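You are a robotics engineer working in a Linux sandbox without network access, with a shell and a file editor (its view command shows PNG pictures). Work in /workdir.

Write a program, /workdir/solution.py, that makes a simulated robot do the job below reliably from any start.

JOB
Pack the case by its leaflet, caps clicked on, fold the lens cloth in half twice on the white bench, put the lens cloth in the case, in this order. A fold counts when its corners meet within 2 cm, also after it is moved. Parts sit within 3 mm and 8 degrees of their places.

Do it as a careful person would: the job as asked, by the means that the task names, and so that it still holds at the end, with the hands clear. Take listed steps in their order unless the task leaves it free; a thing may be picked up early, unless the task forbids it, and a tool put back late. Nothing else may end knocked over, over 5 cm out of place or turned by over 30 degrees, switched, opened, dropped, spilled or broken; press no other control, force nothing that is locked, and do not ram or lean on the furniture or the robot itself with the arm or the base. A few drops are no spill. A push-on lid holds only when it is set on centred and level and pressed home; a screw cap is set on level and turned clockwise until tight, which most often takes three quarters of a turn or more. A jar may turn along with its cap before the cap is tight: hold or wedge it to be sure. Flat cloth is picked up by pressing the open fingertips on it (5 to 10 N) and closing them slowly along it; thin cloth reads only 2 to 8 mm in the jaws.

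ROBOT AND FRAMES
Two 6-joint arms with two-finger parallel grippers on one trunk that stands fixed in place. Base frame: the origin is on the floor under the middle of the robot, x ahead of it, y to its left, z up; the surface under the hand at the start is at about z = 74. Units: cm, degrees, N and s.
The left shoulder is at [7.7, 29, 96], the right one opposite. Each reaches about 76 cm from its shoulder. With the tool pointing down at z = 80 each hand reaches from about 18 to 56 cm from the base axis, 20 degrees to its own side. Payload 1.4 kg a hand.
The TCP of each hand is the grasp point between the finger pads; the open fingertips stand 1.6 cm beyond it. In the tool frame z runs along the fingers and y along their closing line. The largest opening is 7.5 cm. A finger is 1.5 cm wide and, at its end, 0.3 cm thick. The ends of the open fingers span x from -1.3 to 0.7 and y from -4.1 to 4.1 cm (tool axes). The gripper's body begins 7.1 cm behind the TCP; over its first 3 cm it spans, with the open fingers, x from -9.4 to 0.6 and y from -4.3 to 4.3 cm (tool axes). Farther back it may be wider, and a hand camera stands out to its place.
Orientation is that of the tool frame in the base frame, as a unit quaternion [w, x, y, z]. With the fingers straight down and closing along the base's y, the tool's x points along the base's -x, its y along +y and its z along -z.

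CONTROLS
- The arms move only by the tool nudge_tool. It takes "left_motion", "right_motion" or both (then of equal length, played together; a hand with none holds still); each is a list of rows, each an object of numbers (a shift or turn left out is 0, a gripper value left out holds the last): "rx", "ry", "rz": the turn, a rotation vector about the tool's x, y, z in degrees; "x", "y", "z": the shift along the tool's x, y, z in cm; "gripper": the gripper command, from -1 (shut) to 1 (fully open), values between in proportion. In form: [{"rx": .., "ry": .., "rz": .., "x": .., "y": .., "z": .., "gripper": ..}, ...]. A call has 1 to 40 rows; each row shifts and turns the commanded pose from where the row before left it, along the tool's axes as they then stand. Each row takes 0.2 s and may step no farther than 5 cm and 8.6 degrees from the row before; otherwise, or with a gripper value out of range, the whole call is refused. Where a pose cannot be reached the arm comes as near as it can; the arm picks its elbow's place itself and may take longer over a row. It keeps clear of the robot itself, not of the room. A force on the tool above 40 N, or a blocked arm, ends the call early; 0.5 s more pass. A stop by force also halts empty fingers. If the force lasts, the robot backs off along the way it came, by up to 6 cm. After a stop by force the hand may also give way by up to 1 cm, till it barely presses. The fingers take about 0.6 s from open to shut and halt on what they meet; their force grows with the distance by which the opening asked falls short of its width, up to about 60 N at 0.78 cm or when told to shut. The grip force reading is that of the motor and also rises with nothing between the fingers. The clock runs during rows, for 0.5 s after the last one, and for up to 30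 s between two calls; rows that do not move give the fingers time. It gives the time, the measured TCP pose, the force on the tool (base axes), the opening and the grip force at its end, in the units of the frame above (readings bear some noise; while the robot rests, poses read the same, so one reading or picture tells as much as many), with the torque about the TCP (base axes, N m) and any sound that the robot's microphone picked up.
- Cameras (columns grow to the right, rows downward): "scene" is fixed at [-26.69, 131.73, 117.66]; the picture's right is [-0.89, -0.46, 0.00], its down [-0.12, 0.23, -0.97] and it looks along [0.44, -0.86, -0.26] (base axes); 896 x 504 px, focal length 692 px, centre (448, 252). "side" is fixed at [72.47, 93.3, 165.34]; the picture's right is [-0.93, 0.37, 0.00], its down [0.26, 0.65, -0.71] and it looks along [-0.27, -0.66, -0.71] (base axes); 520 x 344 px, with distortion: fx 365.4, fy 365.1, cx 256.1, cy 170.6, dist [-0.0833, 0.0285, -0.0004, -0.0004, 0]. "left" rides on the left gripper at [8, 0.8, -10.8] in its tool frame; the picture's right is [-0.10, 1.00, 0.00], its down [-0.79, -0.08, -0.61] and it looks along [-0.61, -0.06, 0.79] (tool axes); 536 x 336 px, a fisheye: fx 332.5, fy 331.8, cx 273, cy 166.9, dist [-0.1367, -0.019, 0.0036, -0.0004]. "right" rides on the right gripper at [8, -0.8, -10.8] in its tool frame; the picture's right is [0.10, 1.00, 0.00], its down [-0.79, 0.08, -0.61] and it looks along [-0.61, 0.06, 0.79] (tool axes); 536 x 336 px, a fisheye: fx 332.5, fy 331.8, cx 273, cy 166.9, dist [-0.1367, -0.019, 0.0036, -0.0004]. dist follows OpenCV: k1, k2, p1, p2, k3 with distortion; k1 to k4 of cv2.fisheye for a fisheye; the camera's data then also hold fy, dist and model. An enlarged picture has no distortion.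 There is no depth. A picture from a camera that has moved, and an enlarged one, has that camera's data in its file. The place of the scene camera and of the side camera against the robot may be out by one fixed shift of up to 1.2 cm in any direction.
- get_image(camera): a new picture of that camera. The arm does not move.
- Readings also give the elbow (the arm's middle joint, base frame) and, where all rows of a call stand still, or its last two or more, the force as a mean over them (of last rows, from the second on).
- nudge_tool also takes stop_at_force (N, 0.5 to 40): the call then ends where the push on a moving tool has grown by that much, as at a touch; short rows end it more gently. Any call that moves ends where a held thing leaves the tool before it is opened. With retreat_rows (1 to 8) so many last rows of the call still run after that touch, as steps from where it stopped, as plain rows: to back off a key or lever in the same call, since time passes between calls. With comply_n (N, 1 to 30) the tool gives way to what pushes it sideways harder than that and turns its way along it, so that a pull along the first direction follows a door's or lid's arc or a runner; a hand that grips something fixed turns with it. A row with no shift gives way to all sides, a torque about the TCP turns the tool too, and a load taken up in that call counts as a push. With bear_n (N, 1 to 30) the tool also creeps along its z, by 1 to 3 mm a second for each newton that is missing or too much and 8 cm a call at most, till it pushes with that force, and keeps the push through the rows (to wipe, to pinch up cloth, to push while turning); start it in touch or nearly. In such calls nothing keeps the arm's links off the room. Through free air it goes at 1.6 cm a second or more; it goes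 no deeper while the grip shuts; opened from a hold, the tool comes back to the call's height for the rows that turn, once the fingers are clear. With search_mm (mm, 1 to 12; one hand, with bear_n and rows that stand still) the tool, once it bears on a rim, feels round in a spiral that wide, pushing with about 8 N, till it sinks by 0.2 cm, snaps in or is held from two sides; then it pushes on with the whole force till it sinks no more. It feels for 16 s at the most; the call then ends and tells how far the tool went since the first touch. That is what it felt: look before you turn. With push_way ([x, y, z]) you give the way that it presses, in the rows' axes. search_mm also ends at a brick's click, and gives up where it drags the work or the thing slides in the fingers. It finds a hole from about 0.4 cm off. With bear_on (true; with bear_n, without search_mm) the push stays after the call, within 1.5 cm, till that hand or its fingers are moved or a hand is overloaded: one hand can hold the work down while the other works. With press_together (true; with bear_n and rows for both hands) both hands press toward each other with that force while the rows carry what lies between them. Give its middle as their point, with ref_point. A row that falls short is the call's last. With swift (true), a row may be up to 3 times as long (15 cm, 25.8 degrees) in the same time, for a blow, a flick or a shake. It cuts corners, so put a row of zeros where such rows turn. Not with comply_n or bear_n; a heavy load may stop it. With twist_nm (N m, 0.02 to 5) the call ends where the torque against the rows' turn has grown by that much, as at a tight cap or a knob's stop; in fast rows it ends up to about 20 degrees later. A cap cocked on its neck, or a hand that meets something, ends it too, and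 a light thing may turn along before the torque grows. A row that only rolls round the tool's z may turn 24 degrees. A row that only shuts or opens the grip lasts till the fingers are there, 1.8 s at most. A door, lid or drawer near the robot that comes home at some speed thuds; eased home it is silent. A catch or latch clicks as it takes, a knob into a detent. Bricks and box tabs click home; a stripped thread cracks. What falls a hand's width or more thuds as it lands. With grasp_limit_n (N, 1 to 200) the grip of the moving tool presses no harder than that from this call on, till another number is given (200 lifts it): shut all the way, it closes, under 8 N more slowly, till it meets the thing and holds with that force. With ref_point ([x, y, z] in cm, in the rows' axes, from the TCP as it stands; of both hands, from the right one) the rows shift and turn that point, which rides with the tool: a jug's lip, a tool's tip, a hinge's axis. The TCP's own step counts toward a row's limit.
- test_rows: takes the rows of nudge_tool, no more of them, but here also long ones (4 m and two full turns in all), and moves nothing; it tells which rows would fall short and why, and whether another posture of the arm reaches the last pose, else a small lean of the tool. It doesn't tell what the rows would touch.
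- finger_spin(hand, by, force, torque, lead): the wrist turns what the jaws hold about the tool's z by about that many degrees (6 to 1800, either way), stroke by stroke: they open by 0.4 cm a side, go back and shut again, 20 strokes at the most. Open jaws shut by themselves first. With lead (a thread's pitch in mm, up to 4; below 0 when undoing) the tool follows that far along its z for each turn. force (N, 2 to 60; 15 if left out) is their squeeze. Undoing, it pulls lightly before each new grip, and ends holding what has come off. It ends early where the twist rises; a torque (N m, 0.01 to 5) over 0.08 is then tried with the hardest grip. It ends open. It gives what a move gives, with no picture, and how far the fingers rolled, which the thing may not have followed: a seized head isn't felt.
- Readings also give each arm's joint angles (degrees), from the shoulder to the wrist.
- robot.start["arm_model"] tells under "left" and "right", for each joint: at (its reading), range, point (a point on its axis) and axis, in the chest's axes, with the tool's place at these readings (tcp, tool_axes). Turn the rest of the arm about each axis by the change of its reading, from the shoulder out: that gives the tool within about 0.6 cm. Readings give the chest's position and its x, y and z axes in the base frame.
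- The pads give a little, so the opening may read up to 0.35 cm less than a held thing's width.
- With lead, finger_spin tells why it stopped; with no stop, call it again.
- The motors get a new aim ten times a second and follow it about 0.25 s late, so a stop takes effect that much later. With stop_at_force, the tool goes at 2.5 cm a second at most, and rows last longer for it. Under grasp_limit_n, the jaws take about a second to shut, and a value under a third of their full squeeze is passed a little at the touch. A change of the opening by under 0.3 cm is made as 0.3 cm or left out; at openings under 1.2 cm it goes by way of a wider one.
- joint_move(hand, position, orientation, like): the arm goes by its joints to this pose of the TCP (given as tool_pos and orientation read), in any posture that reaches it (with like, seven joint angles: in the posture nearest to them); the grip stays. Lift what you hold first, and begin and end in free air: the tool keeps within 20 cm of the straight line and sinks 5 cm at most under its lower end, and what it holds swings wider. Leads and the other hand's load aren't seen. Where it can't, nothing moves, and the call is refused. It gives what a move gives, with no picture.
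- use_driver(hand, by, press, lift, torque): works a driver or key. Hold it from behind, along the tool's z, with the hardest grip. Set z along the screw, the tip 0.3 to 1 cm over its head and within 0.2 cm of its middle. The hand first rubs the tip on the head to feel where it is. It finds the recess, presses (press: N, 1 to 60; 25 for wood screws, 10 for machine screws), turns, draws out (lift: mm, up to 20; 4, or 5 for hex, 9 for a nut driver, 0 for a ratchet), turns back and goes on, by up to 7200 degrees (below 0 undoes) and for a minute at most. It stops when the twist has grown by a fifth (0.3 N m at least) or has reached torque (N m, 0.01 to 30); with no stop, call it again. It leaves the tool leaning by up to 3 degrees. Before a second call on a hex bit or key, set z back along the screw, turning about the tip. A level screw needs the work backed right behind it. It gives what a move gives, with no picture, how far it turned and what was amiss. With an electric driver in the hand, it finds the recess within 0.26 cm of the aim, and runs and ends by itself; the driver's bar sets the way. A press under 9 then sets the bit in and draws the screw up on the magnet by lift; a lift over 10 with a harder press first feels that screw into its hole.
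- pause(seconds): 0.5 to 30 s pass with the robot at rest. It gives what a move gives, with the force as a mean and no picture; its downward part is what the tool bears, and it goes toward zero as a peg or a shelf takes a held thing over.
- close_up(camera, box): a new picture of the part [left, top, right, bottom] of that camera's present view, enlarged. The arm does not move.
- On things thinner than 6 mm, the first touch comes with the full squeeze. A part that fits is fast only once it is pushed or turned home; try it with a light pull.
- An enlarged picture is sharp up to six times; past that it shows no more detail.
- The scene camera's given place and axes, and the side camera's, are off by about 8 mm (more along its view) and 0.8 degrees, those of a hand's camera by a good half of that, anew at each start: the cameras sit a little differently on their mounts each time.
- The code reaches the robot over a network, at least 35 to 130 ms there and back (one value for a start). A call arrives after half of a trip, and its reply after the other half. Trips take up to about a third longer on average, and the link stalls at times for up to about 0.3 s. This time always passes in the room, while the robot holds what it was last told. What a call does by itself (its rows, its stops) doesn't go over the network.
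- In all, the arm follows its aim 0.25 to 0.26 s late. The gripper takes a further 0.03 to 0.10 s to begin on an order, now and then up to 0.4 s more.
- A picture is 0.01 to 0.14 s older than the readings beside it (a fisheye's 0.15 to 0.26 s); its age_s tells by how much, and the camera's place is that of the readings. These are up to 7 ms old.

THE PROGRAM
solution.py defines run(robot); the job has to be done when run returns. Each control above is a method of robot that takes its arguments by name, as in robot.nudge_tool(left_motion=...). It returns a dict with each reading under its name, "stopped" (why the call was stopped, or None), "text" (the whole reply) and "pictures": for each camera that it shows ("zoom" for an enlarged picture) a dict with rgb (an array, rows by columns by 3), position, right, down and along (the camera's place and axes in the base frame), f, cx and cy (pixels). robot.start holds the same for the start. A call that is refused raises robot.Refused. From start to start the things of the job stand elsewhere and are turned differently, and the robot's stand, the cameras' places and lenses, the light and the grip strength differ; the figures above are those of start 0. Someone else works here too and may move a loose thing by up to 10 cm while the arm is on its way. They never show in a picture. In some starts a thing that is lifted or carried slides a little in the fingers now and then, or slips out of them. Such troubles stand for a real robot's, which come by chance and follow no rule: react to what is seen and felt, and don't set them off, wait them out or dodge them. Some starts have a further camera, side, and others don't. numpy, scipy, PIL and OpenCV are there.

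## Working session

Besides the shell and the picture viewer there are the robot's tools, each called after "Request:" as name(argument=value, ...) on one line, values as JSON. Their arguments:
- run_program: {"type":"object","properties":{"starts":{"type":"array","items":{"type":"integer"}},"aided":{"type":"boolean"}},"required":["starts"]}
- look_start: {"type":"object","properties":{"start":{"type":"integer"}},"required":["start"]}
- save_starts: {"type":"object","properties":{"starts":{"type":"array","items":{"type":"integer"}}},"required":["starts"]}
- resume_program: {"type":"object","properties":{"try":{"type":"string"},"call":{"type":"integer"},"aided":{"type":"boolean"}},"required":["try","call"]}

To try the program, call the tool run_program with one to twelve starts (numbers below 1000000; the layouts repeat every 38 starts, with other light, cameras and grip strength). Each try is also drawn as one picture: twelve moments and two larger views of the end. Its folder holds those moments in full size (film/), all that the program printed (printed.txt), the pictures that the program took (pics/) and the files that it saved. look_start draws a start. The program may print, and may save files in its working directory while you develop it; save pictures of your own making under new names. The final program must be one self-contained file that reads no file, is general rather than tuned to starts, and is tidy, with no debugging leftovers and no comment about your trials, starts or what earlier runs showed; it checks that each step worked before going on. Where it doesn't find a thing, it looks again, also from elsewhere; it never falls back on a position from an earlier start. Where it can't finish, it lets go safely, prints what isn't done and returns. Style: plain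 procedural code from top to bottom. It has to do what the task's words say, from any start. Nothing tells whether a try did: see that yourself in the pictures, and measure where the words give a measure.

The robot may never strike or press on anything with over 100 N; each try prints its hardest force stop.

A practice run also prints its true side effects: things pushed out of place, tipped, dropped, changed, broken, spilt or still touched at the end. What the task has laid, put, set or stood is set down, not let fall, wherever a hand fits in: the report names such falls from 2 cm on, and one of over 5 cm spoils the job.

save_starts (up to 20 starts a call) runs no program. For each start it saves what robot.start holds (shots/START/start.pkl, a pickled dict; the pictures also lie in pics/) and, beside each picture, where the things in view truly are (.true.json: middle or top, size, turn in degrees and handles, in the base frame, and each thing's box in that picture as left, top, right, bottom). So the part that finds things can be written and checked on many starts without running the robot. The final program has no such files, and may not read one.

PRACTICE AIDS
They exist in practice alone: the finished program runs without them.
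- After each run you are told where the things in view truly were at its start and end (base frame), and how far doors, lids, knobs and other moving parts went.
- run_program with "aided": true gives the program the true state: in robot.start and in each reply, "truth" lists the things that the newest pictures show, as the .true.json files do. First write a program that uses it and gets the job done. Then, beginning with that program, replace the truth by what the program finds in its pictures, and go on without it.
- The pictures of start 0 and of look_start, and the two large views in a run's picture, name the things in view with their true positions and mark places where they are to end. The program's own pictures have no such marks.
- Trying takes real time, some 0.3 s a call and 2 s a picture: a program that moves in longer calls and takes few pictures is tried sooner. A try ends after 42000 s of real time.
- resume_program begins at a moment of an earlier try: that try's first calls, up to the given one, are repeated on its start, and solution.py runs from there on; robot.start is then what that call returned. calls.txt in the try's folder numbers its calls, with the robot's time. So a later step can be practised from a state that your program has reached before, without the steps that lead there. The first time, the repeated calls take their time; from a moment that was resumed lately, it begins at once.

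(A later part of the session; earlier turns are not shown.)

```bash
cd /workdir/dev; cat p7.py; cat p3.py
```

```text
# ---------------------------------------------------------------- seeing the cloth

CELL = .25
MAP_X, MAP_Y = np.arange(10, 95, CELL), np.arange(-55, 75, CELL)


def top_view(views, z=BENCH + .15):
    """The bench seen from above, put together from the views, and where any of them shows it."""
    places = grid_points(MAP_X, MAP_Y, z)
    total, sight = np.zeros((len(places), 3)), np.zeros(len(places))
    for view in views:
        pixels, eye = project(view, places), view['camera'][:3, 3] - places
        weight = usable(view, pixels) * (30 * eye[:, 2] / norm(eye) ** 2) ** 6
        total += sample(view['image'], pixels) * weight[:, None]
        sight += weight
    return (total / (sight[:, None] + 1e-12)).reshape(len(MAP_X), len(MAP_Y), 3), sight.reshape(len(MAP_X), -1) > .003


def yellowness(colours):
    """1 for the cloth and 0 for the bench, in light and in shade."""
    red, green, blue = np.moveaxis(colours, -1, 0)
    return np.clip((1 - blue / (green + 1e-3)) / .55, 0, 1) * (green > .7 * red) * (red > .95 * green) * (red > .25)


def find_front(views):
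    """The x at which the bench begins."""
    image, seen = top_view(views, BENCH)
    pale = (image.min(2) > .55) & (image.min(2) > .8 * image.max(2)) | (yellowness(image) > .5)
    span = abs(MAP_Y - W['scene']['case'][1, 3] - 10) < 40
    off = ((seen & ~pale)[:, span].sum(1) >= .7 * seen[:, span].sum(1))
    nearest = min(T[0, 3] for T in W['scene'].values())
    return MAP_X[off & (MAP_X < nearest)].max(initial=17) + 1


def cloth_outline(views):
    """Points around the largest yellow patch, and those of them beyond which nothing is seen."""
    image, seen = top_view(views)
    yellow = (seen & (yellowness(image) > .5)).astype(np.uint8)
    contours = cv2.findContours(cv2.morphologyEx(yellow, cv2.MORPH_OPEN, np.ones((3, 3))), cv2.RETR_EXTERNAL,
                                cv2.CHAIN_APPROX_NONE)[0]
    contour = max(contours, key=cv2.contourArea, default=None)
    if contour is None or cv2.contourArea(contour) * CELL ** 2 < 35:
        return np.zeros((0, 2)), np.zeros((0, 2))
    columns, rows = contour[:, 0].T
    outline = np.c_[MAP_X[rows], MAP_Y[columns]]
    return outline, outline[cv2.erode(seen.astype(np.uint8), np.ones((5, 5)))[rows, columns] == 0]


def rectangle(outline, line=90):
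    """The smallest rectangle around the points: middle, the axis nearest to the line, width along it, and length."""
    (x, y), sizes, angle = cv2.minAreaRect(outline.astype(np.float32))
    k = round((line - angle) / 90)
    return np.array([x, y]), angle + 90 * k, sizes[k % 2] - .5, sizes[1 - k % 2] - .5


def spots(piece, ahead, across):
    """Points of a rectangle, by shares of its half length and half width."""
    middle, line, width, length = piece
    return (middle + np.multiply.outer(ahead, direction(line - 90)) * length / 2
            + np.multiply.outer(across, direction(line)) * width / 2)


def see_cloth(hand, piece):
    """Looks at the cloth, which is thought to be this rectangle, till all of its outline is seen."""
    views, need = [], np.ones(8)
    targets = spots(piece, [-1, -1, -1, 0, 1, 1, 1, 0], [-1, 0, 1, 1, 1, 0, -1, -1])
    for attempt in range(8):
        hand, T, worth = best_view([hand] if attempt < 4 else SIDE, np.c_[targets, np.full(len(need), BENCH)], need)
        use(hand)
        travel(hand, T, FULL_OPEN)
        views.append(look(hand))
        outline, unsure = cloth_outline(views)
        if len(unsure) < .01 * len(outline):
            return outline
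        need = need * (1 - .8 * worth)
        if len(unsure):
            unsure = unsure[::1 + len(unsure) // 8]
            targets = np.vstack([targets, unsure + 3 * unit(unsure - outline.mean(0))])
            need = np.r_[need / 3, np.ones(len(unsure))]
    raise Trouble('the cloth is not in plain sight')


def see_edge(view, start, along, inward):
    """How far inward of the stretch from start to start + along the view shows an edge of the cloth, or None."""
    across = np.arange(-3, 3.01, .05)
    places = start + np.linspace(0, 1, 15)[:, None, None] * along + across[:, None] * inward
    pixels = project(view, np.dstack([places, np.full(places.shape[:2], BENCH + .15)]))
    yellow, seen = yellowness(sample(view['image'], pixels)), usable(view, pixels)
    steps = np.where(seen[:, 12:] & seen[:, :-12], yellow[:, 12:] - yellow[:, :-12], 0)
    found = [np.average(across[6:-6], weights=np.maximum(s - .7 * s.max(), 0)) for s in steps if s.max() > .5]
    return np.median(found) if len(found) > 3 else None


def see_corner(view, place, course, leg=1.5, height=.15):
    """The corner of the cloth that lies near the place and points along the course, or None if it is hidden.

    It is the corner of the right angle that just holds the cloth's tip, over legs of the given length.
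    """
    steps = np.arange(-3 - leg, 4, .05)
    places = place + steps[:, None, None] * direction(course - 45) + steps[:, None] * direction(course + 45)
    pixels = project(view, np.dstack([places, np.full(places.shape[:2], BENCH + height)]))
    seen = usable(view, pixels)
    yellow = ((yellowness(sample(view['image'], pixels)) > .5) & seen).astype(np.uint8)
    cells = np.argwhere(cv2.morphologyEx(yellow, cv2.MORPH_OPEN, np.ones((5, 5))))
    if not len(cells):
        return None
    i, j = cells[cells.sum(1) > cells.sum(1).max() - leg / .05].max(0)
    plain = 10 < min(i, j) and max(i, j) < len(steps) - 6 and seen[norm(places - places[i, j]) < .7].all()
    return places[i, j] if plain else None


def cloth_share(view, place, reach):
    """How much of the bench within reach of the place the view shows to be cloth."""
    pixels = project(view, grid_points(*(np.linspace(-reach, reach, 9) + place[:, None])))
    return (usable(view, pixels) & (yellowness(sample(view['image'], pixels)) > .5)).mean()


# ---------------------------------------------------------------- moving the arms

SLACK = np.array([.15, .9, .3, .45, .45, .4])       # degrees by which each joint trails its command
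STIFFNESS = np.array([1.4, 1.4, 1.4, .175, .175, .175])     # N m per degree


def call(tool_name, **arguments):
    try:
        W['reply'] = getattr(W['robot'], tool_name)(**arguments)
    except W['robot'].Refused as refusal:
        raise Trouble('the robot refused a move: %s' % refusal)
    W['heard'] += ' '.join(line for line in W['reply']['text'].split('\n') if line.startswith('heard'))
    return W['reply']


def path_to(A, B, step=3.0, turn=6.0, least=1):
    """Poses along the straight way from A to B, without A."""
    v = between(A, B)
    n = max(least, int(np.ceil(max(norm(v[:3]) / step, norm(v[3:]) / turn))))
    return [A @ twist(v * k / n) for k in range(1, n + 1)]


def paths_to(starts, ends, step=3.0, turn=6.0):
    """Straight ways for each hand in ends, all with the same number of poses."""
    n = max(len(path_to(starts[hand], T, step, turn)) for hand, T in ends.items())
    return {hand: path_to(starts[hand], T, step, turn, n) for hand, T in ends.items()}


def send(angles, widths=None, **how):
    """Commands each hand through its list of joint angles; tells whether all rows ran."""
    poses, grips = {hand: [W['command'][hand]] for hand in angles}, []
    for i, row in enumerate(zip(*angles.values())):
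        ways = paths_to({hand: way[-1] for hand, way in poses.items()},
                        {hand: forward(hand, q) for hand, q in zip(angles, row)}, 4.9, 8.4)
        for hand, way in ways.items():
            poses[hand] += way
        grips += [{} if widths is None else {'gripper': float(min(2 * widths[i] / FULL_OPEN - 1, 1))}] * len(way)
    for i in range(0, len(grips), 40):
        rows = {hand + '_motion': [dict(zip(('x', 'y', 'z', 'rx', 'ry', 'rz'), map(float, between(A, B))), **grip)
                                   for A, B, grip in zip(way[i:], way[i + 1:], grips[i:i + 40])]
                for hand, way in poses.items()}
        reply = call('nudge_tool', **rows, **how, grasp_limit_n=max(W['squeeze'][hand] for hand in angles))
        for hand, way in poses.items():
            W['command'][hand] = way[:i + 41][-1]
            if read_joints(hand)[2] < 16:       # an elbow that is past straight doesn't come back by itself
                anchor(hand, W['command'][hand])
            elif reply['stopped'] or how or 'out of reach' in reply['text'] or hand in W['adrift']:
                anchor(hand, read_pose(hand))
        if reply['stopped']:
            for hand in SIDE.keys() - poses:        # a stop also cancels the command of a hand at rest
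                anchor(hand, W['command'][hand])
            return False
    return True


def learn_sag(hand, before):
    """Updates the middle of each joint's dead band from a move in free air that began at these angles."""
    q, sag = read_joints(hand), W['sag'][hand]
    lag = joints_for(hand, W['command'][hand]) - q
    found = np.where(abs(q - before) > .12, lag - SLACK * np.sign(q - before), np.clip(sag, lag - SLACK, lag + SLACK))
    W['sag'][hand] = np.clip(sag + .3 * (found - sag), -1.5, 1.5)


def within_limits(q):
    """The nearest joint angles that are safe; an arm that is too short still points the same way."""
    bend = np.clip(27 - q[2], 0, 13)
    return np.clip(q - [0, bend / 2, 0, bend / 2, 0, 0], LIMITS[:, 0] + [1, 1, 25, 1, 1, 1], LIMITS[:, 1] - 1)


def motor_angles(hand, T):
    """What the joints read when the tool really is at the pose, or as near to it as they go."""
    q = real = within_limits(joints_for(hand, T))
    for _ in range(4):
        q = within_limits(real - joint_error(hand, steering(hand, q)))
    return q


def anchor(hand, command):
    """Commands a pose by the joints, after which the commanded pose is known exactly; if refused, it is adrift."""
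    W['command'][hand] = command
    W['adrift'].add(hand)
    with contextlib.suppress(Trouble):
        call('joint_move', hand=hand, position=command[:3, 3].tolist(), like=np.insert(joints_for(hand, command), 2, 0).tolist(),
             orientation=np.roll(Rotation.from_matrix(command[:3, :3]).as_quat(), 1).tolist())
        W['adrift'].remove(hand)


def follow(ways, width=None, **how):
    """Runs each hand along its list of poses, each joint's command leading by its dead band."""
    angles = {}
    for hand, poses in ways.items():
        q = np.array([read_joints(hand)] + [motor_angles(hand, T) for T in poses])
        angles[hand] = q[1:] + W['sag'][hand] + SLACK * np.tanh(np.diff(q, axis=0) / .05)
    return send(angles, None if width is None else np.broadcast_to(width, len(poses)), **how)


def glide(hand, T, step=3.0, width=None):
    return follow({hand: path_to(tool_now(hand), T, step, 2.5 * step)}, width)


def set_fingers(hand, widths):
    """Runs the fingers through the widths while the arm's command stays."""
    return send({hand: [joints_for(hand, W['command'][hand])] * len(widths)}, widths)


def miss_of(hand, goal, grip):
    """Shift and turn (base axes) still needed to bring the frame grip, which rides on the tool, to the goal."""
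    now = tool_now(hand) @ grip
    v = between(now, goal)
    return np.r_[now[:3, :3] @ v[:3], now[:3, :3] @ v[3:]]


def settle(hand, goal, grip=np.eye(4), within=(.1, .1, .2, 1.5, 1.5, 3), tries=8):
    """Brings the frame grip to the goal although the joints stick and slip, by moving few of them at a time."""
    extra = np.zeros(6)
    for _ in range(tries):
        miss = miss_of(hand, goal, grip) / within
        if max(norm(miss[:2]), *abs(miss[2:])) < 1:
            return True
        q = read_joints(hand)
        now = tool_now(hand)
        J = jacobian(hand, joints_for(hand, now), shift(*(now @ grip)[:3, 3])) / np.array(within)[:, None]
        options = []
        for subset in range(1, 64):
            moving = np.array([subset >> i & 1 for i in range(6)], bool)
            K = J * moving
            step = np.linalg.solve(K.T @ K + .05 * np.eye(6), K.T @ miss)
            step = np.sign(step) * np.maximum(abs(step), np.minimum(SLACK, .3))
            options.append((((miss - K @ step) ** 2).sum() + ((K * np.minimum(SLACK, .3) / 2) ** 2).sum(), step))
        step = min(options, key=lambda option: option[0])[1]
        if not send({hand: [q + step + W['sag'][hand] + np.sign(step) * (SLACK + extra)]}):
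            return False
        learn_sag(hand, q)
        stuck = (step != 0) & ((read_joints(hand) - q) * np.sign(step) < .12)
        extra = np.where(stuck, np.minimum(extra + .1, .6), 0)
    return False


# ---------------------------------------------------------------- keeping clear

def hand_points(width):
    """Points on the outside of the fingers, the palm, the wrist and the camera, in the tool frame."""
    points = []
    for z in (1.6, 1, .3, -.5, -1.5, -2.8, -4.2, -5.6, -7.1):
        front, thick = -.9 + .98 * (z - 1.6), .35 + .22 * (1.6 - z)
        points += [(x, s * (width / 2 + y), z) for x in np.linspace(front, .7, 2 + int((.7 - front) / 1.3))
                   for y in (0, thick) for s in (1, -1)]
    points += [(x, y, z) for x in np.linspace(-9.4, .7, 6) for y in np.linspace(-4.5, 4.5, 7) for z in (-7.1, -10.1)]
    points += [(-4.4 + r * np.cos(t), r * np.sin(t), z) for r, z in ((3.2, -13), (4.5, -16), (4.5, -20), (4.5, -24))
               for t in np.arange(12) * np.pi / 6]
    points += [(x, y, z) for x in (2.5, 4.5, 6.5, 8.3, 10.2) for y in (-2.3, -.8, .8, 2.3) for z in (-10.2, -13)]
    return np.array(points)


@functools.lru_cache()
def few_hand_points(width):
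    points = hand_points(width)
    return points[np.union1d(ConvexHull(points).vertices, range(0, len(points), 3))]


def part_points(name):
    return np.vstack([ring_points(0, 0, z, r, 1)[:, :3] for z, r in SHAPE[name] if r > 0])


def obstacles(points, skip=()):
    """For each of the blocks and discs that the scene is made of: how far beside it the points lie, and its top."""
    def beside(xy, middle, half):
        return np.maximum(abs(xy[..., 0] - middle[0]) - half[0], abs(xy[..., 1] - middle[1]) - half[1])

    yield beside(points, (0, 0), (17, 45)), 86.5                        # the robot's own beam and shoulders
    yield np.hypot(points[..., 0] - 6.5, abs(points[..., 1]) - 30) - 5.5, 140.0
    for name, T in W['scene'].items():
        if name == 'case':
            local = apply(inv(T), points)
            edge = beside(local, (0, 0), CASE_HALF)
            yield edge, BENCH + FOAM_TOP
            yield abs(edge + .18) - .18, BENCH + CASE_RIM
            yield beside(local, (0, 3.08), (CASE_HALF[0], .18)), BENCH + DIVIDER
            for front, top in ((13, 4), (14.5, 8), (16, 13), (18, 28)):     # the leaflet leans back behind the case
                yield beside(local, (front + 20, 3), (20, 28)), BENCH + top
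        elif name not in skip:
            outline = np.vstack([SHAPE[name], (SHAPE[name][1:] + SHAPE[name][:-1]) / 2])
            if T[2, 2] > .95:
                distance = norm(points[..., :2] - T[:2, 3])
                for z, r in outline:
                    if ((outline >= (z, r)).all(1)).sum() == 1:
                        yield distance - r, T[2, 3] + z
            else:
                for z, r in outline:
                    middle = apply(T, [0, 0, z])
                    yield norm(points[..., :2] - middle[:2]) - r, middle[2] + r * norm(T[:2, 2])


def floor_under(points, margin, skip=()):
    """The height of the highest thing within the margin of each point, seen from above."""
    height = np.full(points.shape[:-1], BENCH)
    for distance, top in obstacles(points, skip):
        height[(distance < margin) & (height < top)] = top
    return height


def floor_map(margin, skip=()):
    return floor_under(grid_points(*[np.arange(-100, 100, .4)] * 2), margin, skip).reshape(500, 500)


def on_map(heights, points):
    return heights[tuple(np.clip(points[..., i] * 2.5 + 250.5, 0, 499).astype(int) for i in (0, 1))]


def crowding(clouds, skip=()):
    """For each cloud of points a cost that grows as it nears things; about 1 where it all but touches one."""
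    cost = np.exp((BENCH - clouds[..., 2].min(-1)) / .3)
    for distance, top in obstacles(clouds, skip):
        cost += np.exp(np.minimum(-np.maximum(distance, clouds[..., 2] - top).min(-1) / .3, 9))
    return cost


def placed_points(poses, points):
    return np.einsum('nij,kj->nki', poses[:, :3, :3], points) + poses[:, None, :3, 3]


def heading(T):
    """Yaw and pitch of a tool pose."""
    yaw = np.degrees(np.arctan2(-T[0, 1], T[1, 1]))
    along = rot([0, 0, -yaw]) @ T[:3, 2]
    return np.array([yaw, np.degrees(np.arctan2(along[0], -along[2]))])


def route(hand, A, B, width, load=()):
    """Poses from A to B along the lowest and shortest curve that clears everything, or None.

    load is a held thing's name and points on it, in the tool frame.
    """
    points = np.vstack([hand_points(width), *load[1:]])
    qa, qb = joints_for(hand, A), joints_for(hand, B)
    t = np.linspace(0, 1, 20 + int(max(norm(B[:2, 3] - A[:2, 3]), norm(qb - qa) / 4)))[:, None]
    poses = np.array([forward(hand, q) for q in qa + t * (qb - qa)])
    cloud = placed_points(poses, points) - poses[:, None, :3, 3]
    pulls = np.array([(0, 0)] + [(r * np.cos(a), r * np.sin(a)) for r in (10, 24) for a in np.arange(8) * np.pi / 4])
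    ways = (A[:2, 3] + t * t * (3 - 2 * t) * (B[:2, 3] - A[:2, 3]) + 3 * t * (1 - t) ** 2 * pulls[:, None, None]
            + 3 * t * t * (1 - t) * pulls[:, None]).reshape(-1, len(t), 2)
    run = np.cumsum(norm(np.diff(ways, axis=1, prepend=ways[:, :1])), 1)
    swept = ways[:, :, None] + cloud[..., :2]
    poses, options = np.tile(poses, (len(ways), 1, 1, 1)), []
    for margin, penalty in ((2.2, 0), (1.5, 2), (.9, 6), (.4, 12)):
        need = (on_map(floor_map(margin, load[:1]), swept) + margin - cloud[..., 2]).max(-1)
        need = np.maximum(need, min(A[2, 3], B[2, 3]))
        need[:, [0, -1]] = np.maximum(need[:, [0, -1]], [A[2, 3], B[2, 3]])
        heights = (need[:, None] - np.maximum(abs(run[..., None] - run[:, None]) - 1.2, 0)).max(-1)
        poses[..., :3, 3] = np.dstack([ways, heights])
        room = joint_room(hand, poses).min(1)
        cost = (penalty + .12 * run[:, -1] + heights.max(1) / 2 + heights.mean(1) / 2 + np.maximum(4 - room, 0) / 2
                + np.where(room > min(0, *joint_room(hand, np.array([A, B]))) - 4, 0, np.inf))
        options.append((cost.min(), poses[cost.argmin()].copy()))
        if cost.min() < heights.min() + 12:
            break
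    cost, poses = min(options, key=lambda option: option[0])
    if np.isinf(cost):
        return None
    poses = np.array([A] + path_to(A, poses[0], .5) + list(poses) + path_to(poses[-1], B, .5))
    rows = np.cumsum(np.maximum(norm(np.diff(poses[:, :3, 3], axis=0)) / (2 if load else 3),
                                abs(np.diff(joints_for(hand, poses), axis=0)).max(1) / 7))
    return list(poses[1:][np.diff(np.floor(rows), prepend=0) > 0]) + [B]


def travel(hand, T, width=None, load=()):
    for _ in range(2):
        poses = route(hand, tool_now(hand), T, max(opening(hand), width or 0), load)
        if poses is None:
            break
        if not follow({hand: poses}, width):
            raise Trouble('the %s hand met something on its way' % hand)
        if norm((read_pose(hand) - forward(hand, motor_angles(hand, T)))[:3, 3]) < 5:
            return
        glide(hand, shift(4, 0, 3) @ tool_now(hand), 1)     # away from the robot's body, near which the arm halts
    raise Trouble('there is no free way for the %s hand' % hand)


def back_off():
    """Lifts the empty hands that are low, after something has gone amiss."""
    for hand in SIDE:
        W['squeeze'][hand] = 200
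        if tool_now(hand)[2, 3] < BENCH + 12:
            set_fingers(hand, [max(opening(hand), 4)] * 2)
            glide(hand, shift(z=6) @ tool_now(hand), 1)


def park(hand):
    """Takes the hand out of the way, to where its camera overlooks the case."""
    place = np.array([26, 44 * SIDE[hand], 103])
    target = apply(W['scene'].get('case', shift(55, -20)), [-3, 6, 0])
    travel(hand, tool(place, bearing(target - place), 25), FULL_OPEN)


def park_both():
    park('left')
    park('right')
    W['active'] = None
```

```bash
cd /workdir/dev; cat z1.py z2.py z4.py z9.py dbg.py cx.py rx.py y0.py y4.py; cat pv.py stg.py rim.py f1s.py
```

```text
FR={};H=['left'];MOCK=os.getcwd().startswith('/tmp/mock');CC=[None]
_call3=call
def call(tool_name,**a):
    r=_call3(tool_name,**a)
    for t in r.get('truth',[]):
        if t['name']=='lens cloth' and 'own_corners' in t: CC[0]=(len(CALLS),np.array(t['own_corners']));CALLS[-1]['corners']=CC[0][1]
    return r
def tc(): return CC[0][1] if CC[0] and CC[0][0]==len(CALLS) else true_cloth() if 'truth' in W['robot'].start and not MOCK else None
def st(tag,pic=False):
    r=tc()
    if r is None: return
    u=FR.get('u',np.array([1.,0]))
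    if FR.get('follow'): u=direction(bearing(fingertips(W['active'])[:2]-r[:,:2].mean(0))+135)
    M=np.c_[u,[-u[1],u[0]]];o=r[2,:2] if FR.get('follow') or 'o' not in FR else FR['o'];c=(r[:,:2]-o)@M;d=norm(r[:,None]-r[None])
    tp=[np.r_[(fingertips(h)[:2]-o)@M,fingertips(h)[2]-74].round(1) for h in (['left'] if not FR.get('follow') else [W['active']])]
    log(f'{tag:7s} u',c[:,0].round(1),'v',c[:,1].round(1),'z',(r[:,2]-74).round(1),'max',d.max().round(1),'w',opening('left'),opening('right'),*tp,len(CALLS))
    if pic: scenepic(tag,r.mean(0)+[-4,-6,2],half=(85,50))
    return r
def gaps(r): return '%.1f/%.1f'%(norm(r[:,None]-r[None]).max(),norm((r[:,None]-r[None])[...,:2]).max())
_note1=note
def note(tag):
    if type(tag)==tuple:
        if tag[0]=='stage':
            log('STAGE',tag[1],'call',len(CALLS),W['reply']['time_s'],round(time.time()-T0),tag[2]);dump()
            if tag[1]=='PACKED' and 'truth' in W['robot'].start and not MOCK: verdict()
            c=tc()
            if tag[1]=='STRIP' and c is not None: c=c[:,:2];FR.update(u=unit(c[0]+c[3]-c[1]-c[2]),o=c[2]);st('strip')
            if tag[1]=='PACKET': FR['follow']=1
        elif tag[0]=='scoop':
            _,t,ends,way=tag;way=np.r_[way,0];r=tc();c=np.zeros((4,3)) if r is None else np.c_[(r[:,:2]-FR['o'])@np.c_[FR['u'],[-FR['u'][1],FR['u'][0]]],r[:,2]-74]
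            log('  ',t,*['| %.1f %.1f %.1f'%((fingertips(h)-(ends[h]@TIP)[:3,3])@way+opening(h)/2,np.degrees(tool_now(h)[2,1]*np.sign(tool_now(h)[:3,1]@way)),opening(h)) for h in SIDE if h in ends],c[:,int(abs(way[1])>.7)].round(1),c[1:3,2].round(1))
        elif tag[0] in('fold','drag','aim','cost') or tag[0]=='pair' and tag[1]>6: log(*tag)
        else: _note1(tag)
    elif tag.endswith('2') or tag in('nipped','left','dragged'):
        r=st(tag,tag in FR.get('pics',('rel2','end2')))
        if tag in('rel2','end2','left') and r is not None: print(tag,gaps(r),end=' ')
    elif tag=='rel':
        c=tc()
        if c is None: return
        U=unit((c[1]+c[2]-c[0]-c[3])[:2]);u,v=c[:,:2]@U,c[:,:2]@direction(bearing(U)-90)
        print('fold 1 gap %.1f %.1f shear %.1f %.1f'%(v[0]-v[3],v[1]-v[2],u[0]-u[3],u[1]-u[2]),end=' ')
T0=time.time()
if MOCK:
    def cloth_share(*a): return 0
    def pack_case(_p=pack_case):
        if os.environ.get('PACK'): return _p()
        for n in ORDER: W['scene'][n]=goal_of(n)
    def slide(piece,goal,goal_line,_s=slide): _s(piece,goal,goal_line);FR['slid']=(goal,goal_line)
    def see_cloth(hand,piece):
        if 'slid' in FR: piece=(*FR.pop('slid'),*piece[2:])
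        if min(piece[2:])>18: piece=(*piece[:2],28.2,28.2)
        return spots((*piece[:2],piece[2]+.5,piece[3]+.5),np.array([-1,-1,1,1]),np.array([-1,1,1,-1]))

_run=run
def run(robot):
    try: _run(robot)
    except Exception: log(traceback.format_exc());print('CRASH',traceback.format_exc()[-200:])
    log('END',len(CALLS),W['reply']['time_s'],round(time.time()-T0))
    if 'truth' in robot.start and not MOCK: verdict();st('end')
    dump()

def pack_case(): pass
def verdict(): pass
def stow(*a): pass
_run4=run
def run(robot):
    globals().update(VAR.get(START,{}))
    if START in VAR: print(VAR[START])
    try: _run4(robot)
    except Exception: log(traceback.format_exc());print('CRASH',traceback.format_exc()[-200:])
    dump()
VAR={}
def tipstate(tag,way,stays):
    r=tc();c=np.zeros((4,3)) if r is None else np.c_[(r[:,:2]-FR['o'])@np.c_[FR['u'],[-FR['u'][1],FR['u'][0]]],r[:,2]-74]
    log('  ',tag,*['| %.2f %.1f %.1f'%(fingertips(h)@way+opening(h)/2-stays[h],np.degrees(tool_now(h)[2,1]*np.sign(tool_now(h)[:3,1]@way)),opening(h)) for h in SIDE],c[:,0].round(1),c[1:3,2].round(1))

FR['pics']=()
_note2=note
def note(tag):
    _note2(tag)
    if tag in ZOOM and not MOCK:
        v=look('left');z=close_look(v,fingertips('left')*[1,1,0]+[0,0,75 if tag in('free2','rel2') else fingertips('left')[2]+.5],5);save(tag,cv2.resize((z['image']*z['white']).clip(0,255).astype(np.uint8)[...,::-1],(240,240),interpolation=cv2.INTER_AREA))
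ZOOM=('lifted2','laid2','free2','rel2')
def starts(k,n=12): return [2204+38*(k+i//3)+(11,4,30)[i%3] for i in range(n)]


import pickle,os,time,traceback,inspect,sys
np.set_printoptions(precision=2,suppress=True,linewidth=180)
LOG=open('log.txt','w');VIEWS=[];CALLS=[]
def log(*a): print(*a,file=LOG,flush=True)
def begin(robot):
    W.update({'robot':robot,'reply':robot.start,'scene':{},'offset':{h:np.zeros(6) for h in SIDE},'drift':{h:np.zeros(3) for h in SIDE},'mount':{h:np.eye(4) for h in SIDE},'command':{},'sag':{h:np.zeros(6) for h in SIDE},'squeeze':{h:200 for h in SIDE},'heard':'','whites':{h:[] for h in SIDE},'open view':{},'active':None,'lost':{},'missed':[],'clicked':set(),'cloth':[],'front':20})
def pack_view(v):
    v={k:a for k,a in v.items() if k not in('free','hulls')};v['image']=cv2.imencode('.jpg',(v['image']*v['white']).round().astype(np.uint8),[cv2.IMWRITE_JPEG_QUALITY,96,cv2.IMWRITE_JPEG_SAMPLING_FACTOR,cv2.IMWRITE_JPEG_SAMPLING_FACTOR_444])[1];return v
def who(k=2): return sys._getframe(k).f_code.co_name
_make_view=make_view
def make_view(*a):
    v=_make_view(*a);v['id']=len(VIEWS);v['scene']=dict(W['scene']);v['n']=len(CALLS);VIEWS.append(pack_view(v));CALLS.append(None);return v
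_call=call
def call(tool_name,**a):
    r=_call(tool_name,**a);CALLS.append({k:v for k,v in r.items() if k not in('pictures','truth')})
    extra=[l for l in r['text'].split('\n') if l.strip() and not l.startswith(('left_','right_','chest','time_s','left joints allow','right joints allow','stops so far'))]
    if r['stopped'] or extra: log('   !',len(CALLS),r['stopped'],' '.join(extra)[:200])
    return r
def dump():
    pickle.dump((VIEWS,{k:W[k] for k in W if k in('scene','offset','mount','drift','cloth','front','whites','clicked','lost','sag')},CALLS),open('d.pkl','wb'))
import glob
START=int(os.getcwd().split('start')[-1]) if 'start' in os.getcwd() else 0
def save(tag,im): cv2.imwrite(f'z{len(glob.glob("z*.png")):02d}_{tag}.png',im)
def true_cloth(tag=None,pic=False):
    r=W['robot'].get_image(camera='scene');t=[t for t in r.get('truth',[]) if t['name']=='lens cloth']
    if not t: return None
    c=np.array(t[0]['own_corners'])
    if tag: log(tag,c.round(1).tolist(),'open',t[0]['lies_open'],'top',t[0]['top_z'],'gaps',np.array([norm(c[i]-c[i-1]) for i in range(4)]).round(1))
    if pic:
        p=r['pictures']['scene'];e=np.r_[c.mean(0)[:2],79]-p['position'];u=p['cx']+p['f']*(e@p['right'])/(e@p['along']);v=p['cy']+p['f']*(e@p['down'])/(e@p['along']);u=int(np.clip(u,130,766));v=int(np.clip(v,80,424))
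        save(tag,W['robot'].close_up(camera='scene',box=[u-130,v-80,u+130,v+80])['pictures']['zoom']['rgb'][...,::-1])
    return c
def shot(tag,hand):
    v=look(hand);save(tag+hand[0],(v['image']*v['white']).clip(0,255).astype(np.uint8)[:,60:480,::-1]);return v
def topdump(tag,views,outline):
    im,seen=top_view(views);im=(im[...,::-1]*190).clip(0,255).astype(np.uint8);c=outline.mean(0);i,j=int((c[0]-10)/CELL),int((c[1]+55)/CELL)
    im=np.pad(im,((90,90),(90,90),(0,0)))[i+20:i+160,j+20:j+160][::-1,::-1];save(tag,cv2.resize(im,None,fx=2,fy=2))
    R=rectangle(outline);log(tag,'rect',R[0],np.array(R[1:]),len(views))
def spread(tag,pic=False):
    c=true_cloth(None if not pic else tag,pic);d=norm(c[:,None]-c[None]);log('  ',tag,'adj',np.array([d[i,i-1] for i in range(4)]).round(1),'diag',round(d[0,2],1),round(d[1,3],1),'mean',c.mean(0).round(1));return c
def resume(robot,run):
    begin(robot);_,S,_=pickle.load(open(f'/workdir/runs/{run}/d.pkl','rb'));W.update(S);W['front']=W['scene']['case'][0,3]-28.3
    for h in SIDE: anchor(h,read_pose(h))
    for h in SIDE:
        W['open view'][h]=look(h)
def state(tag,hands=SIDE,pic=False):
    true_cloth(tag,pic);log('   tips',*[fingertips(h) for h in hands],*[opening(h) for h in hands],*[np.array(W['reply'][h+'_wrist_force']) for h in hands])
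def note(tag): pass
FR={};H=['left']
def uv(tag,pic=False):
    r=true_cloth();c=r[:,:2]-FR['o'];d=norm(r[:,None]-r[None])
    if pic: scenepic(tag,(r.mean(0)+fingertips(H[0]))/2)
    t=fingertips(H[0]);log(f'{tag:8s} u',(c@FR['u']).round(1),'v',(c@FR['v']).round(1),'z',(r[:,2]-74).round(1),'max',d.max().round(1),'w',opening(H[0]),'tip',np.r_[(t[:2]-FR['o'])@np.c_[FR['u'],FR['v']],t[2]-74].round(1));return r
def scenepic(tag,at,cam=None,half=(110,95)):
    cam=cam or ('side' if 'side' in W['robot'].start.get('pictures',{}) and 0 else 'scene')
    p=W['robot'].get_image(camera=cam)['pictures'][cam];e=at-p['position'];u=p['cx']+p['f']*(e@p['right'])/(e@p['along']);v=p['cy']+p['f']*(e@p['down'])/(e@p['along']);h,w=p['rgb'].shape[:2];a,b=half;u=int(np.clip(u,a,w-a));v=int(np.clip(v,b,h-b))
    save(tag,W['robot'].close_up(camera=cam,box=[u-a,v-b,u+a,v+b])['pictures']['zoom']['rgb'][...,::-1])
def zoom(tag,r=7,back=2,hand=None):
    hand=hand or H[0];v=look(hand);z=close_look(v,apply(tool_now(hand),[back,0,1.0]),r);save(tag,(z['image']*z['white']).clip(0,255).astype(np.uint8)[...,::-1])
def touch(hand,down,force):
    glide(hand,shift(z=1.2)@down,1.5);settle(hand,shift(z=1.2)@down,within=(.2,.2,.4,.7,.7,3));glide(hand,shift(z=-.2)@down,.4);bear_down(hand,force);W['squeeze'][hand]=200
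def sweep(hand,C,widths,offsets):
    return send({hand:[joints_for(hand,shift(*o)@C) for o in offsets]},widths)
NAMES={'polish tin':'tin','eye loupe':'loupe','lens brush':'brush','dust blower':'blower','swab tube':'swab tube','lens cleaner':'cleaner','cleaner cap':'cleaner cap','swab cap':'swab cap','polish cap':'tin cap','blue case':'case','lens cloth':'cloth'}
TRUE={};HELD={}
_call2=call
def call(tool_name,**a):
    r=_call2(tool_name,**a);now={NAMES[t['name']]:(np.array(t['centre']),t.get('tilt',0)) for t in r.get('truth',[]) if t['name'] in NAMES}
    CALLS[-1].update(true=now,sag=dict(W['sag']))
    for n,(c,tilt) in now.items():
        if n in TRUE and not(n==HELD.get('n') and min(W['squeeze'].values())<200) and (n!='cloth' and (norm(c-TRUE[n][0])>.45 or abs(tilt-TRUE[n][1])>5) or n=='cloth' and norm(c-TRUE[n][0])>1 and 'floor' not in W): log('  MOVED',len(CALLS),n,TRUE[n][0],c,tilt,who(4),who(5))
    TRUE.update(now);return r
_send=send
def send(*a,**k):
    ok=_send(*a,**k);CALLS[-1]['command']=dict(W['command']);CALLS[-1]['by']=who(2)+' '+who(3);return ok
_fit=fit;SH={}
def fit(views,name,guess,*a):
    r=_fit(views,name,guess,*a)
    if who()=='see_part':
        SH[name]=SH.get(name,[])+[round(r[1],2)]
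        if who(3)=='pick': log(f'  fit v{views[0].get("id")} {r[1]:.2f} {r[2]}',between(guess,r[0])[:3])
    return r
_plan_move=plan_move
def plan_move(name):
    r=_plan_move(name);HELD['n']=name;log(len(CALLS),W['reply']['time_s'],'PLAN',name,r[0],'pitch',heading(r[1])[1].round(),'z',r[1][2,3].round(1),heading(r[2]@r[1]).round(),heading(r[3]@r[1]).round(),'' if r[3][2,3]>74 else r[3][:2,3]);return r
def err(name,T):
    return (apply(T,[0,0,height_of(name)/2])-W['scene']['case'][:3,3]-(TRUE[name][0]-TRUE['case'][0]+[0,0,1.2])) if name in TRUE and 'case' in TRUE else np.zeros(3)
def tiltof(T): return round(np.degrees(np.arccos(min(T[2,2],1))))
_note0=note
def note(tag):
    k=tag[0]
    if k=='held':
        _,name,seen,goal,n=tag;log(f'  held c{len(CALLS)} v{len(VIEWS)-1} n{n}',*SH.pop(name,[])[:4],between(goal,seen)[:3],between(goal,seen)[3:5].round(),'err',err(name,seen),'tilt',TRUE.get(name,[0,0])[1],'grip',between(inv(HELD['g']),inv(W['grip']))[[0,2,4]].round(1))
    elif k=='up': HELD['g']=W['grip'];SH.clear()
    elif k=='down': pass
    elif k in('tap','rub'):
        _,hand,name,goal=tag;m=-(goal[:3,:3].T@miss_of(hand,goal,W['grip'])[:3]);log('   ',k,len(CALLS),m,*([round(TRUE[name][0][2]-SEAT[name],1),TRUE[name][1]] if name in TRUE else []))
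    elif k=='search':
        if tag[2]>.3: log('  search',tag[1],round(tag[2],2),round(tag[3],2),tag[4],tag[5][:3,2:].T.ravel().round(1))
    elif k=='in': log('  IN',tag[2][2].round(2))
    elif k=='clicked': log(' ',*tag)
    elif k=='review':
        if tag[2]<.7: log('  review',tag[1],round(tag[2],2),tag[3])
    elif k=='seat': log(f'  seat v{len(VIEWS)-1}',tag[1],*SH.pop(tag[1],[])[-14:],*((between(goal_of(tag[1]),tag[2])[:5],'err',err(tag[1],tag[2]),TRUE.get(tag[1],[0,0])[1]) if tag[2] is not None else ['LOST']))
    elif k=='trouble': log('  TROUBLE',traceback.format_exc().split('\n')[-2])
    else: _note0(tag)
SEAT={'tin':76.1,'loupe':76.3,'brush':78.3,'blower':79.1,'swab tube':77.9,'cleaner':78.6,'tin cap':77.5,'swab cap':81.2,'cleaner cap':82.0}
def verdict():
    T={}
    for cam in ('scene','left','right'): T.update({NAMES[t['name']]:t for t in W['robot'].get_image(camera=cam).get('truth',[]) if t['name'] in NAMES})
    if 'case' not in T: return
    C=pose(rot([0,0,T['case']['yaw']+90]),T['case']['centre']);bad=[]
    for n in ORDER:
        c,tilt=(np.array(T[n]['centre']),T[n]['tilt']) if n in T else TRUE[n];d=apply(inv(C),c)[:2]-POCKET[CAP[n][0] if n in CAP else n][:2]
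        if norm(d)>.35 or abs(c[2]-SEAT[n])>.15 or tilt>5: bad.append((n,d.round(1).tolist(),round(float(c[2]-SEAT[n]),1),tilt))
    print('PACK',bad or 'OK');log('PACK',bad or 'OK')
from stg import *
for r in sys.argv[1:]:
    for d in sorted(glob.glob('/workdir/runs/%s_*'%r)):
        s=d.split('/')[-1].split('_start')[1]
        try: R=rows(d+'/log.txt');R['rel2'];R['strip'];R['stroked2']
        except Exception: print(s,'-');continue
        u,v,z,*o=R['strip'][0];s+=' g %s s %s'%(f(v[0]-v[3],v[1]-v[2]),f(u[1]-u[2]))
        u,v,z,*o=R['shut2'][-1];s+=' w%s %d %d'%('*'*(len(R['shut2'])-1),o[1]*100,o[2]*100)
        for t,k in (('laid2',0),('free2',0),('stroked2',0),('rel2',0)):
            try: u,v,z,m,_,_,tip=R[t][k]
            except Exception: continue
            s+=' |%s'%f((u[1]+u[2]-u[0]-u[3])/2,(v[1]+v[2]-v[0]-v[3])/2)
            if t=='laid2': b=np.array([u[0]+u[3],v[0]+v[3]])/2
            elif t!='stroked2': s+=' d %s z %.1f %.1f'%(f(u[1]-u[2]),z[1],z[2])
            if t=='rel2': s+=' B %s =%.1f'%(f(*(np.array([u[0]+u[3],v[0]+v[3]])/2-b)),m)
        print(s)
        if 'end' in R: print('    ',*['|%s d %s z %.1f %.1f =%.1f'%(f((u[1]+u[2]-u[0]-u[3])/2,(v[1]+v[2]-v[0]-v[3])/2),f(u[1]-u[2]),z[1],z[2],m) for u,v,z,m,*_ in R['end']])
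"""per-stage corner mismatches: python3 stg.py run [run..]"""
import sys,glob,re,numpy as np
def rows(f):
    out={}
    for l in open(f):
        m=re.match(r'(\w+)\s+u \[(.*?)\] v \[(.*?)\] z \[(.*?)\] max (\S+) w (\S+) (\S+)(?: \[(.*?)\])?',l)
        if m: out.setdefault(m[1],[]).append([np.array(m[i].split(),float) for i in (2,3,4)]+[float(m[5]),float(m[6]),float(m[7]),np.array((m[8] or '0 0 0').split(),float)])
    return out
def f(*a): return ' '.join(('%+.1f'%x).replace('0.','.') if abs(x)<.95 else '%+.1f'%x for x in a)
if __name__=='__main__':
  for r in sys.argv[1:]:
    for d in sorted(glob.glob('/workdir/runs/%s_*'%r)):
        try: R=rows(d+'/log.txt')
        except Exception: continue
        s=d.split('/')[-1].replace('_start',':')
        for t in ('strip','shut2','way2'):
            if t in R: u,v,z,*o=R[t][-1 if t=='shut2' else 0];s+=' |%s %s'%(t[:2],f(u[0]-u[3],v[0]-v[3]))+(' n %s'%f(v[1]-v[2]) if t=='strip' else ' z %.1f %.1f w %.2f %.2f'%(z[1],z[2],o[1],o[2]) if t=='shut2' else '')
        for t in ('rel2','end2'):
            if t in R:
                u,v,z,m,*o=R[t][0];s+=' |%s 03 %s 12 %s P %s z %.1f %.1f = %.1f'%(t[:3],f(u[0]-u[3],v[0]-v[3]),f(u[1]-u[2],v[1]-v[2]),f((u[1]+u[2]-u[0]-u[3])/2,(v[1]+v[2]-v[0]-v[3])/2),z[1],z[2],m) if t=='rel2' else ' > %.1f'%m
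        print(s)
from stg import *
def P(x): u,v,z=x[:3];return '%s d %s e %s z %.1f %.1f %.1f %.1f =%.1f'%(f((u[1]+u[2]-u[0]-u[3])/2,(v[1]+v[2]-v[0]-v[3])/2),f(u[1]-u[2],v[1]-v[2]),f(u[0]-u[3],v[0]-v[3]),*z[[3,0,1,2]],x[3])
for r in sys.argv[1:]:
    for d in sorted(glob.glob('/workdir/runs/%s_*'%r)):
        try: R=rows(d+'/log.txt');a=R['rel2'][-1];b=R['left']
        except Exception: continue
        print(d[-4:],P(a),'|%d|'%len(b),P(b[-1]))
from stg import *
for r in sys.argv[1:]:
    for d in sorted(glob.glob('/workdir/runs/%s_*'%r)):
        try: R=rows(d+'/log.txt');u,v,z,*o=R['strip'][0]
        except Exception: continue
        t=open(d+'/log.txt').read();num=lambda s:' '.join('%.0f'%float(x) for x in re.findall(r'-?\d+\.?\d*',s))
        a=re.findall(r'STAGE FLAT.*?array\((.*?\), \S+)',t)[-1];b=re.findall(r'\nfold (.*)',t)[0];c=re.findall(r'STAGE STRIP.*?array\((.*?\), \S+)',t)[0]
        print(d[-4:],'L%d'%(int(d.split('start')[1])%38),'g',f(v[0]-v[3],v[1]-v[2]),'s',f(u[1]-u[2]),'|flat',num(a),'|goal',num(b),'|strip',num(c),'cost',re.findall(r'folded cloth (\S+)',t)[0],'again' if 'again' in t else '','None' if 'None' in t[t.index('STAGE FLAT'):t.index('STAGE STRIP')] else '')
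```

```bash
cd /workdir/runs; for s in 3421 3426 3430 3449; do echo == $s; sed -n '/STAGE PACKED/,/STAGE STRIP/p' 110_start$s/log.txt | grep -v '^   !' | cut -c1-220; done; cd ../dev; python3 f1s.py 110 109; python3 pv.py 110 | cut -c1-200
```

```text
== 3421
STAGE PACKED call 495 605.5 1152 None
PACK OK
cost reach the cloth with both hands 0.8
cost slide the cloth into reach -22.4
cost reach the cloth with both hands 0.3
cost slide the cloth into reach -15.4
cost reach the cloth with both hands -0.6
STAGE FLAT call 529 693.9 1283 (array([41.08, 25.12]), 99.46232318878174, 28.47532081604004, 27.406726837158203)
cost lay down the folded cloth 1.0
cost look at the cloth 0.5
aim right [57.94 13.73] [30.56  8.33] None
cost look at the cloth 0.5
aim left [50.84 41.4 ] [27.33 36.01] 0.7942461006108447
fold [47.96 15.52] -10 [ 0. 35.  0.] [ 0. 15.  0.]
STAGE STRIP call 570 825.0 1612 (array([49.03, 21.44]), 79.89496612548828, 15.619768142700195, 28.605749130249023)
== 3426
STAGE PACKED call 701 757.0 1407 None
PACK OK
cost reach the cloth with both hands 0.4
cost slide the cloth into reach -17.8
cost reach the cloth with both hands -0.5
STAGE FLAT call 721 804.5 1478 (array([48.67, 20.71]), 93.15071606636047, 28.211122512817383, 28.46074676513672)
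cost lay down the folded cloth 0.7
cost look at the cloth 0.5
aim right [63.45  7.34] [35.53  5.96] None
cost look at the cloth 0.5
aim left [61.38 34.94] [33.21 33.58] 0.8435238277615736
fold [50.75 10.68] 0 [ 0. 35.  0.] [ 0. 15.  0.]
STAGE STRIP call 760 913.3 1768 (array([50.61, 16.3 ]), 89.32596588134766, 13.937237739562988, 28.12743377685547)
== 3430
STAGE PACKED call 779 881.3 1614 None
PACK OK
cost reach the cloth with both hands 0.7
cost slide the cloth into reach -22.7
cost reach the cloth with both hands -0.5
STAGE FLAT call 797 936.5 1682 (array([49.88, 25.42]), 83.19868469238281, 28.51227569580078, 28.878942489624023)
cost lay down the folded cloth 1.2
cost look at the cloth 0.5
aim right None [34.59 12.88] None
cost look at the cloth 0.5
aim left [64.78 37.35] [36.99 41.01] 0.8043184750601415
fold [54.   13.58] 0 [ 0. 40.  0.] [ 0. 15.  0.]
STAGE STRIP call 834 1066.8 2063 (array([54.49, 18.77]), 87.29936981201172, 14.393815994262695, 28.519620895385742)
== 3449
STAGE PACKED call 438 531.6 1009 None
PACK OK
cost reach the cloth with both hands -0.6
STAGE FLAT call 443 549.5 1033 (array([43.95, 26.22]), 82.33319854736328, 27.649934768676758, 28.874465942382812)
cost lay down the folded cloth 1.5
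cost look at the cloth 0.5
aim right [56.66 10.62] [28.8  14.44] -0.33303636880604814
cost look at the cloth 0.5
aim left [59.17 38.2 ] [31.12 42.19] 0.1535303703498315
fold [45.   13.58] 0 [ 0. 25.  0.] [ 0. 15.  0.]
STAGE STRIP call 479 662.6 1309 (array([44.5, 19.5]), 91.15733301639557, 14.075307846069336, 28.27190399169922)
3420 L0 g -.5 -.4 s +.7 |flat 45 17 95 |goal 46 9 -10 0 25 0 0 15 0 |strip 48 15 79 cost 0.8  
3421 L1 g +3.6 -.4 s -1.1 |flat 41 25 99 |goal 48 16 -10 0 35 0 0 15 0 |strip 49 21 80 cost 1.0  None
3424 L4 g +.7 +.4 s +.5 |flat 46 26 88 |goal 44 14 20 0 35 0 0 15 0 |strip 41 19 110 cost 0.6  None
3425 L5 g +.3 -.1 s +.4 |flat 42 23 95 |goal 47 20 10 0 25 0 0 15 0 |strip 45 25 100 cost 1.1  
3426 L6 g +1.5 +.0 s +.1 |flat 49 21 93 |goal 51 11 0 0 35 0 0 15 0 |strip 51 16 89 cost 0.7  None
3430 L10 g -.0 +.0 s +.8 |flat 50 25 83 |goal 54 14 0 0 40 0 0 15 0 |strip 54 19 87 cost 1.2  None
3431 L11 g +.5 -.3 s +.3 |flat 51 21 79 |goal 47 9 0 0 35 0 0 15 0 |strip 47 14 88 cost 0.6  
3441 L21 g +.8 +.0 s +.2 |flat 40 21 99 |goal 44 14 20 0 25 0 0 15 0 |strip 42 20 110 cost 0.8  
3444 L24 g +.5 -.1 s +.4 |flat 39 26 93 |goal 48 13 0 0 25 0 0 15 0 |strip 48 20 92 cost 1.5  
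3448 L28 g +.6 -.0 s +.4 |flat 37 15 98 |goal 44 9 20 0 25 0 0 15 0 |strip 42 15 109 cost 0.6  
3449 L29 g +.6 -.0 s +.3 |flat 44 26 82 |goal 45 14 0 0 25 0 0 15 0 |strip 44 20 91 cost 1.5  
3453 L33 g +.2 -.2 s +.4 |flat 47 19 99 |goal 48 9 0 0 35 0 0 15 0 |strip 48 15 91 cost 0.5  
3196 L4 g +1.3 -.1 s +.2 |flat 46 26 88 |goal 47 8 -10 0 35 0 0 15 0 |strip 48 13 80 cost 0.6  
3203 L11 g +.2 +.1 s +.6 |flat 51 21 78 |goal 44 10 20 0 35 0 0 15 0 |strip 43 15 108 cost 0.5  
3222 L30 g +.2 -.4 s +.4 |flat 46 16 109 |goal 44 11 20 -12 40 0 0 5 0 |strip 43 17 109 cost 0.6  
3234 L4 g +.1 +.0 s +.7 |flat 47 26 90 |goal 47 14 0 0 40 0 0 15 0 |strip 47 20 90 cost 0.6  
3241 L11 g +.6 -.0 s +.4 |flat 51 21 79 |goal 45 11 20 0 35 0 0 15 0 |strip 43 17 108 cost 0.6  
3260 L30 g +.0 -.3 s +.4 |flat 46 16 109 |goal 44 11 20 -12 35 0 0 5 0 |strip 42 17 108 cost 0.5  
3272 L4 g +.5 -.1 s +.4 |flat 46 26 87 |goal 46 14 10 0 35 0 0 15 0 |strip 45 20 100 cost 0.6  
3279 L11 g +.2 +.3 s +.7 |flat 51 21 78 |goal 44 9 20 0 35 0 0 15 0 |strip 43 15 110 cost 0.5  
3298 L30 g +.2 -.2 s +.6 |flat 46 16 108 |goal 45 9 10 -12 35 0 0 5 0 |strip 44 15 99 cost 0.5  
3310 L4 g +.4 +.0 s +.6 |flat 46 26 87 |goal 47 8 -10 0 35 0 0 15 0 |strip 48 13 80 cost 0.6  
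3317 L11 g +.2 +.2 s +.7 |flat 51 21 79 |goal 44 10 20 0 35 0 0 15 0 |strip 42 15 109 cost 0.5  
3336 L30 g -.3 -.4 s +.5 |flat 46 16 108 |goal 47 9 0 -12 35 0 0 5 0 |strip 47 15 88 cost 0.6  
3420 g -.5 -.4 s +.7 w 94 23 |-3.1 -.4 |-.5 -.0 d +2.0 z 0.6 1.9 |+.1 +.4 |+.1 +.4 d +.6 z 0.5 1.2 B -.6 -.2 =1.3
     |-.0 +.2 d -.7 z 0.9 1.7 =1.2
3421 g +3.6 -.4 s -1.1 w 21 42 |-4.3 +1.0 |-.2 +1.8 d +1.2 z 1.6 0.9 |+.2 +2.0 |+.1 +2.1 d +1.4 z 1.0 0.6 B -.2 -.6 =4.3
     |-.2 -1.2 d -2.6 z 1.3 0.8 =3.1
3424 g +.7 +.4 s +.5 w 42 38 |-2.8 -.3 |-.2 +.5 d +1.5 z 1.6 2.0 |+.7 +.6 |+.5 +.6 d +.8 z 1.3 1.6 B -.6 +.2 =2.0
     |+.1 -.7 d -1.5 z 1.7 2.2 =2.1
3425 g +.3 -.1 s +.4 w 51 37 |-3.1 -.6 |-.4 -.6 d +1.9 z 1.5 1.8 |+.4 -.4 |+.4 -.4 d +1.1 z 1.0 1.2 B -.5 -.0 =1.8
     |-.3 +.6 d -1.4 z 1.4 1.6 =1.8
3426 g +1.5 +.0 s +.1 w 47 43 |-3.1 +.9 |-.2 +1.2 d +1.6 z 1.3 2.0 |+.4 +1.3 |+.2 +1.3 d +1.2 z 0.8 1.4 B -.4 +.0 =2.5
     |+.5 -1.1 d -1.8 z 1.5 1.7 =2.5
3430 g -.0 +.0 s +.8 w 30 43 |-2.4 -.5 |-3.9 -.1 d -.3 z 2.1 1.9 |+1.0 +.5 |+.8 +.4 d +1.3 z 1.1 1.4 B -.4 +.0 =2.3
     |-1.5 +.1 d -1.3 z 1.4 1.9 =3.0
3431 g +.5 -.3 s +.3 w 38 42 |-3.2 -.4 |-.9 +.1 d +1.3 z 1.7 1.8 |+.2 +.1 |+.1 +.0 d +.6 z 1.1 1.3 B -.6 +.0 =1.3
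     |-.7 +.1 d -.4 z 1.6 1.8 =1.4
3441 g +.8 +.0 s +.2 w 50 24 |-3.1 -.5 |-.6 -.3 d +1.4 z 1.5 1.9 |+.3 -.1 |+.3 -.1 d +1.0 z 1.0 1.4 B -.7 +.3 =1.5
     |+.2 +.4 d -1.0 z 1.5 1.6 =1.5
3444 g +.5 -.1 s +.4 w 44 36 |-3.0 -.7 |-.0 -.5 d +1.2 z 1.6 1.8 |+.6 -.3 |+.5 -.4 d +.7 z 1.2 1.5 B -.3 -.0 =1.6
     |+.6 +.3 d -2.2 z 1.7 2.3 =2.7
3448 g +.6 -.0 s +.4 w 48 45 |-2.8 +.0 |-.6 +.2 d +1.6 z 1.8 2.0 |+.2 +.3 |+.1 +.2 d +1.1 z 1.1 1.5 B -.7 +.1 =1.6
     |+3.6 +.0 d -7.5 z 1.6 2.0 =8.0
3449 g +.6 -.0 s +.3 w 25 25 |-2.7 -.9 |+.2 -.9 d +1.3 z 1.8 1.9 |+1.6 -.8 |+1.3 -.8 d +.9 z 0.9 1.2 B -.5 +.0 =2.3
     |-1.1 +1.5 d -1.0 z 1.4 1.6 =2.8
3453 g +.2 -.2 s +.4 w 23 26 |-2.6 -.9 |-.1 -1.4 d +.3 z 2.0 2.5 |+1.3 -1.0 |+1.1 -.9 d +.5 z 1.0 0.9 B -.5 +.3 =2.1
     |+.9 +1.4 d -4.9 z 1.6 1.9 =5.5
```

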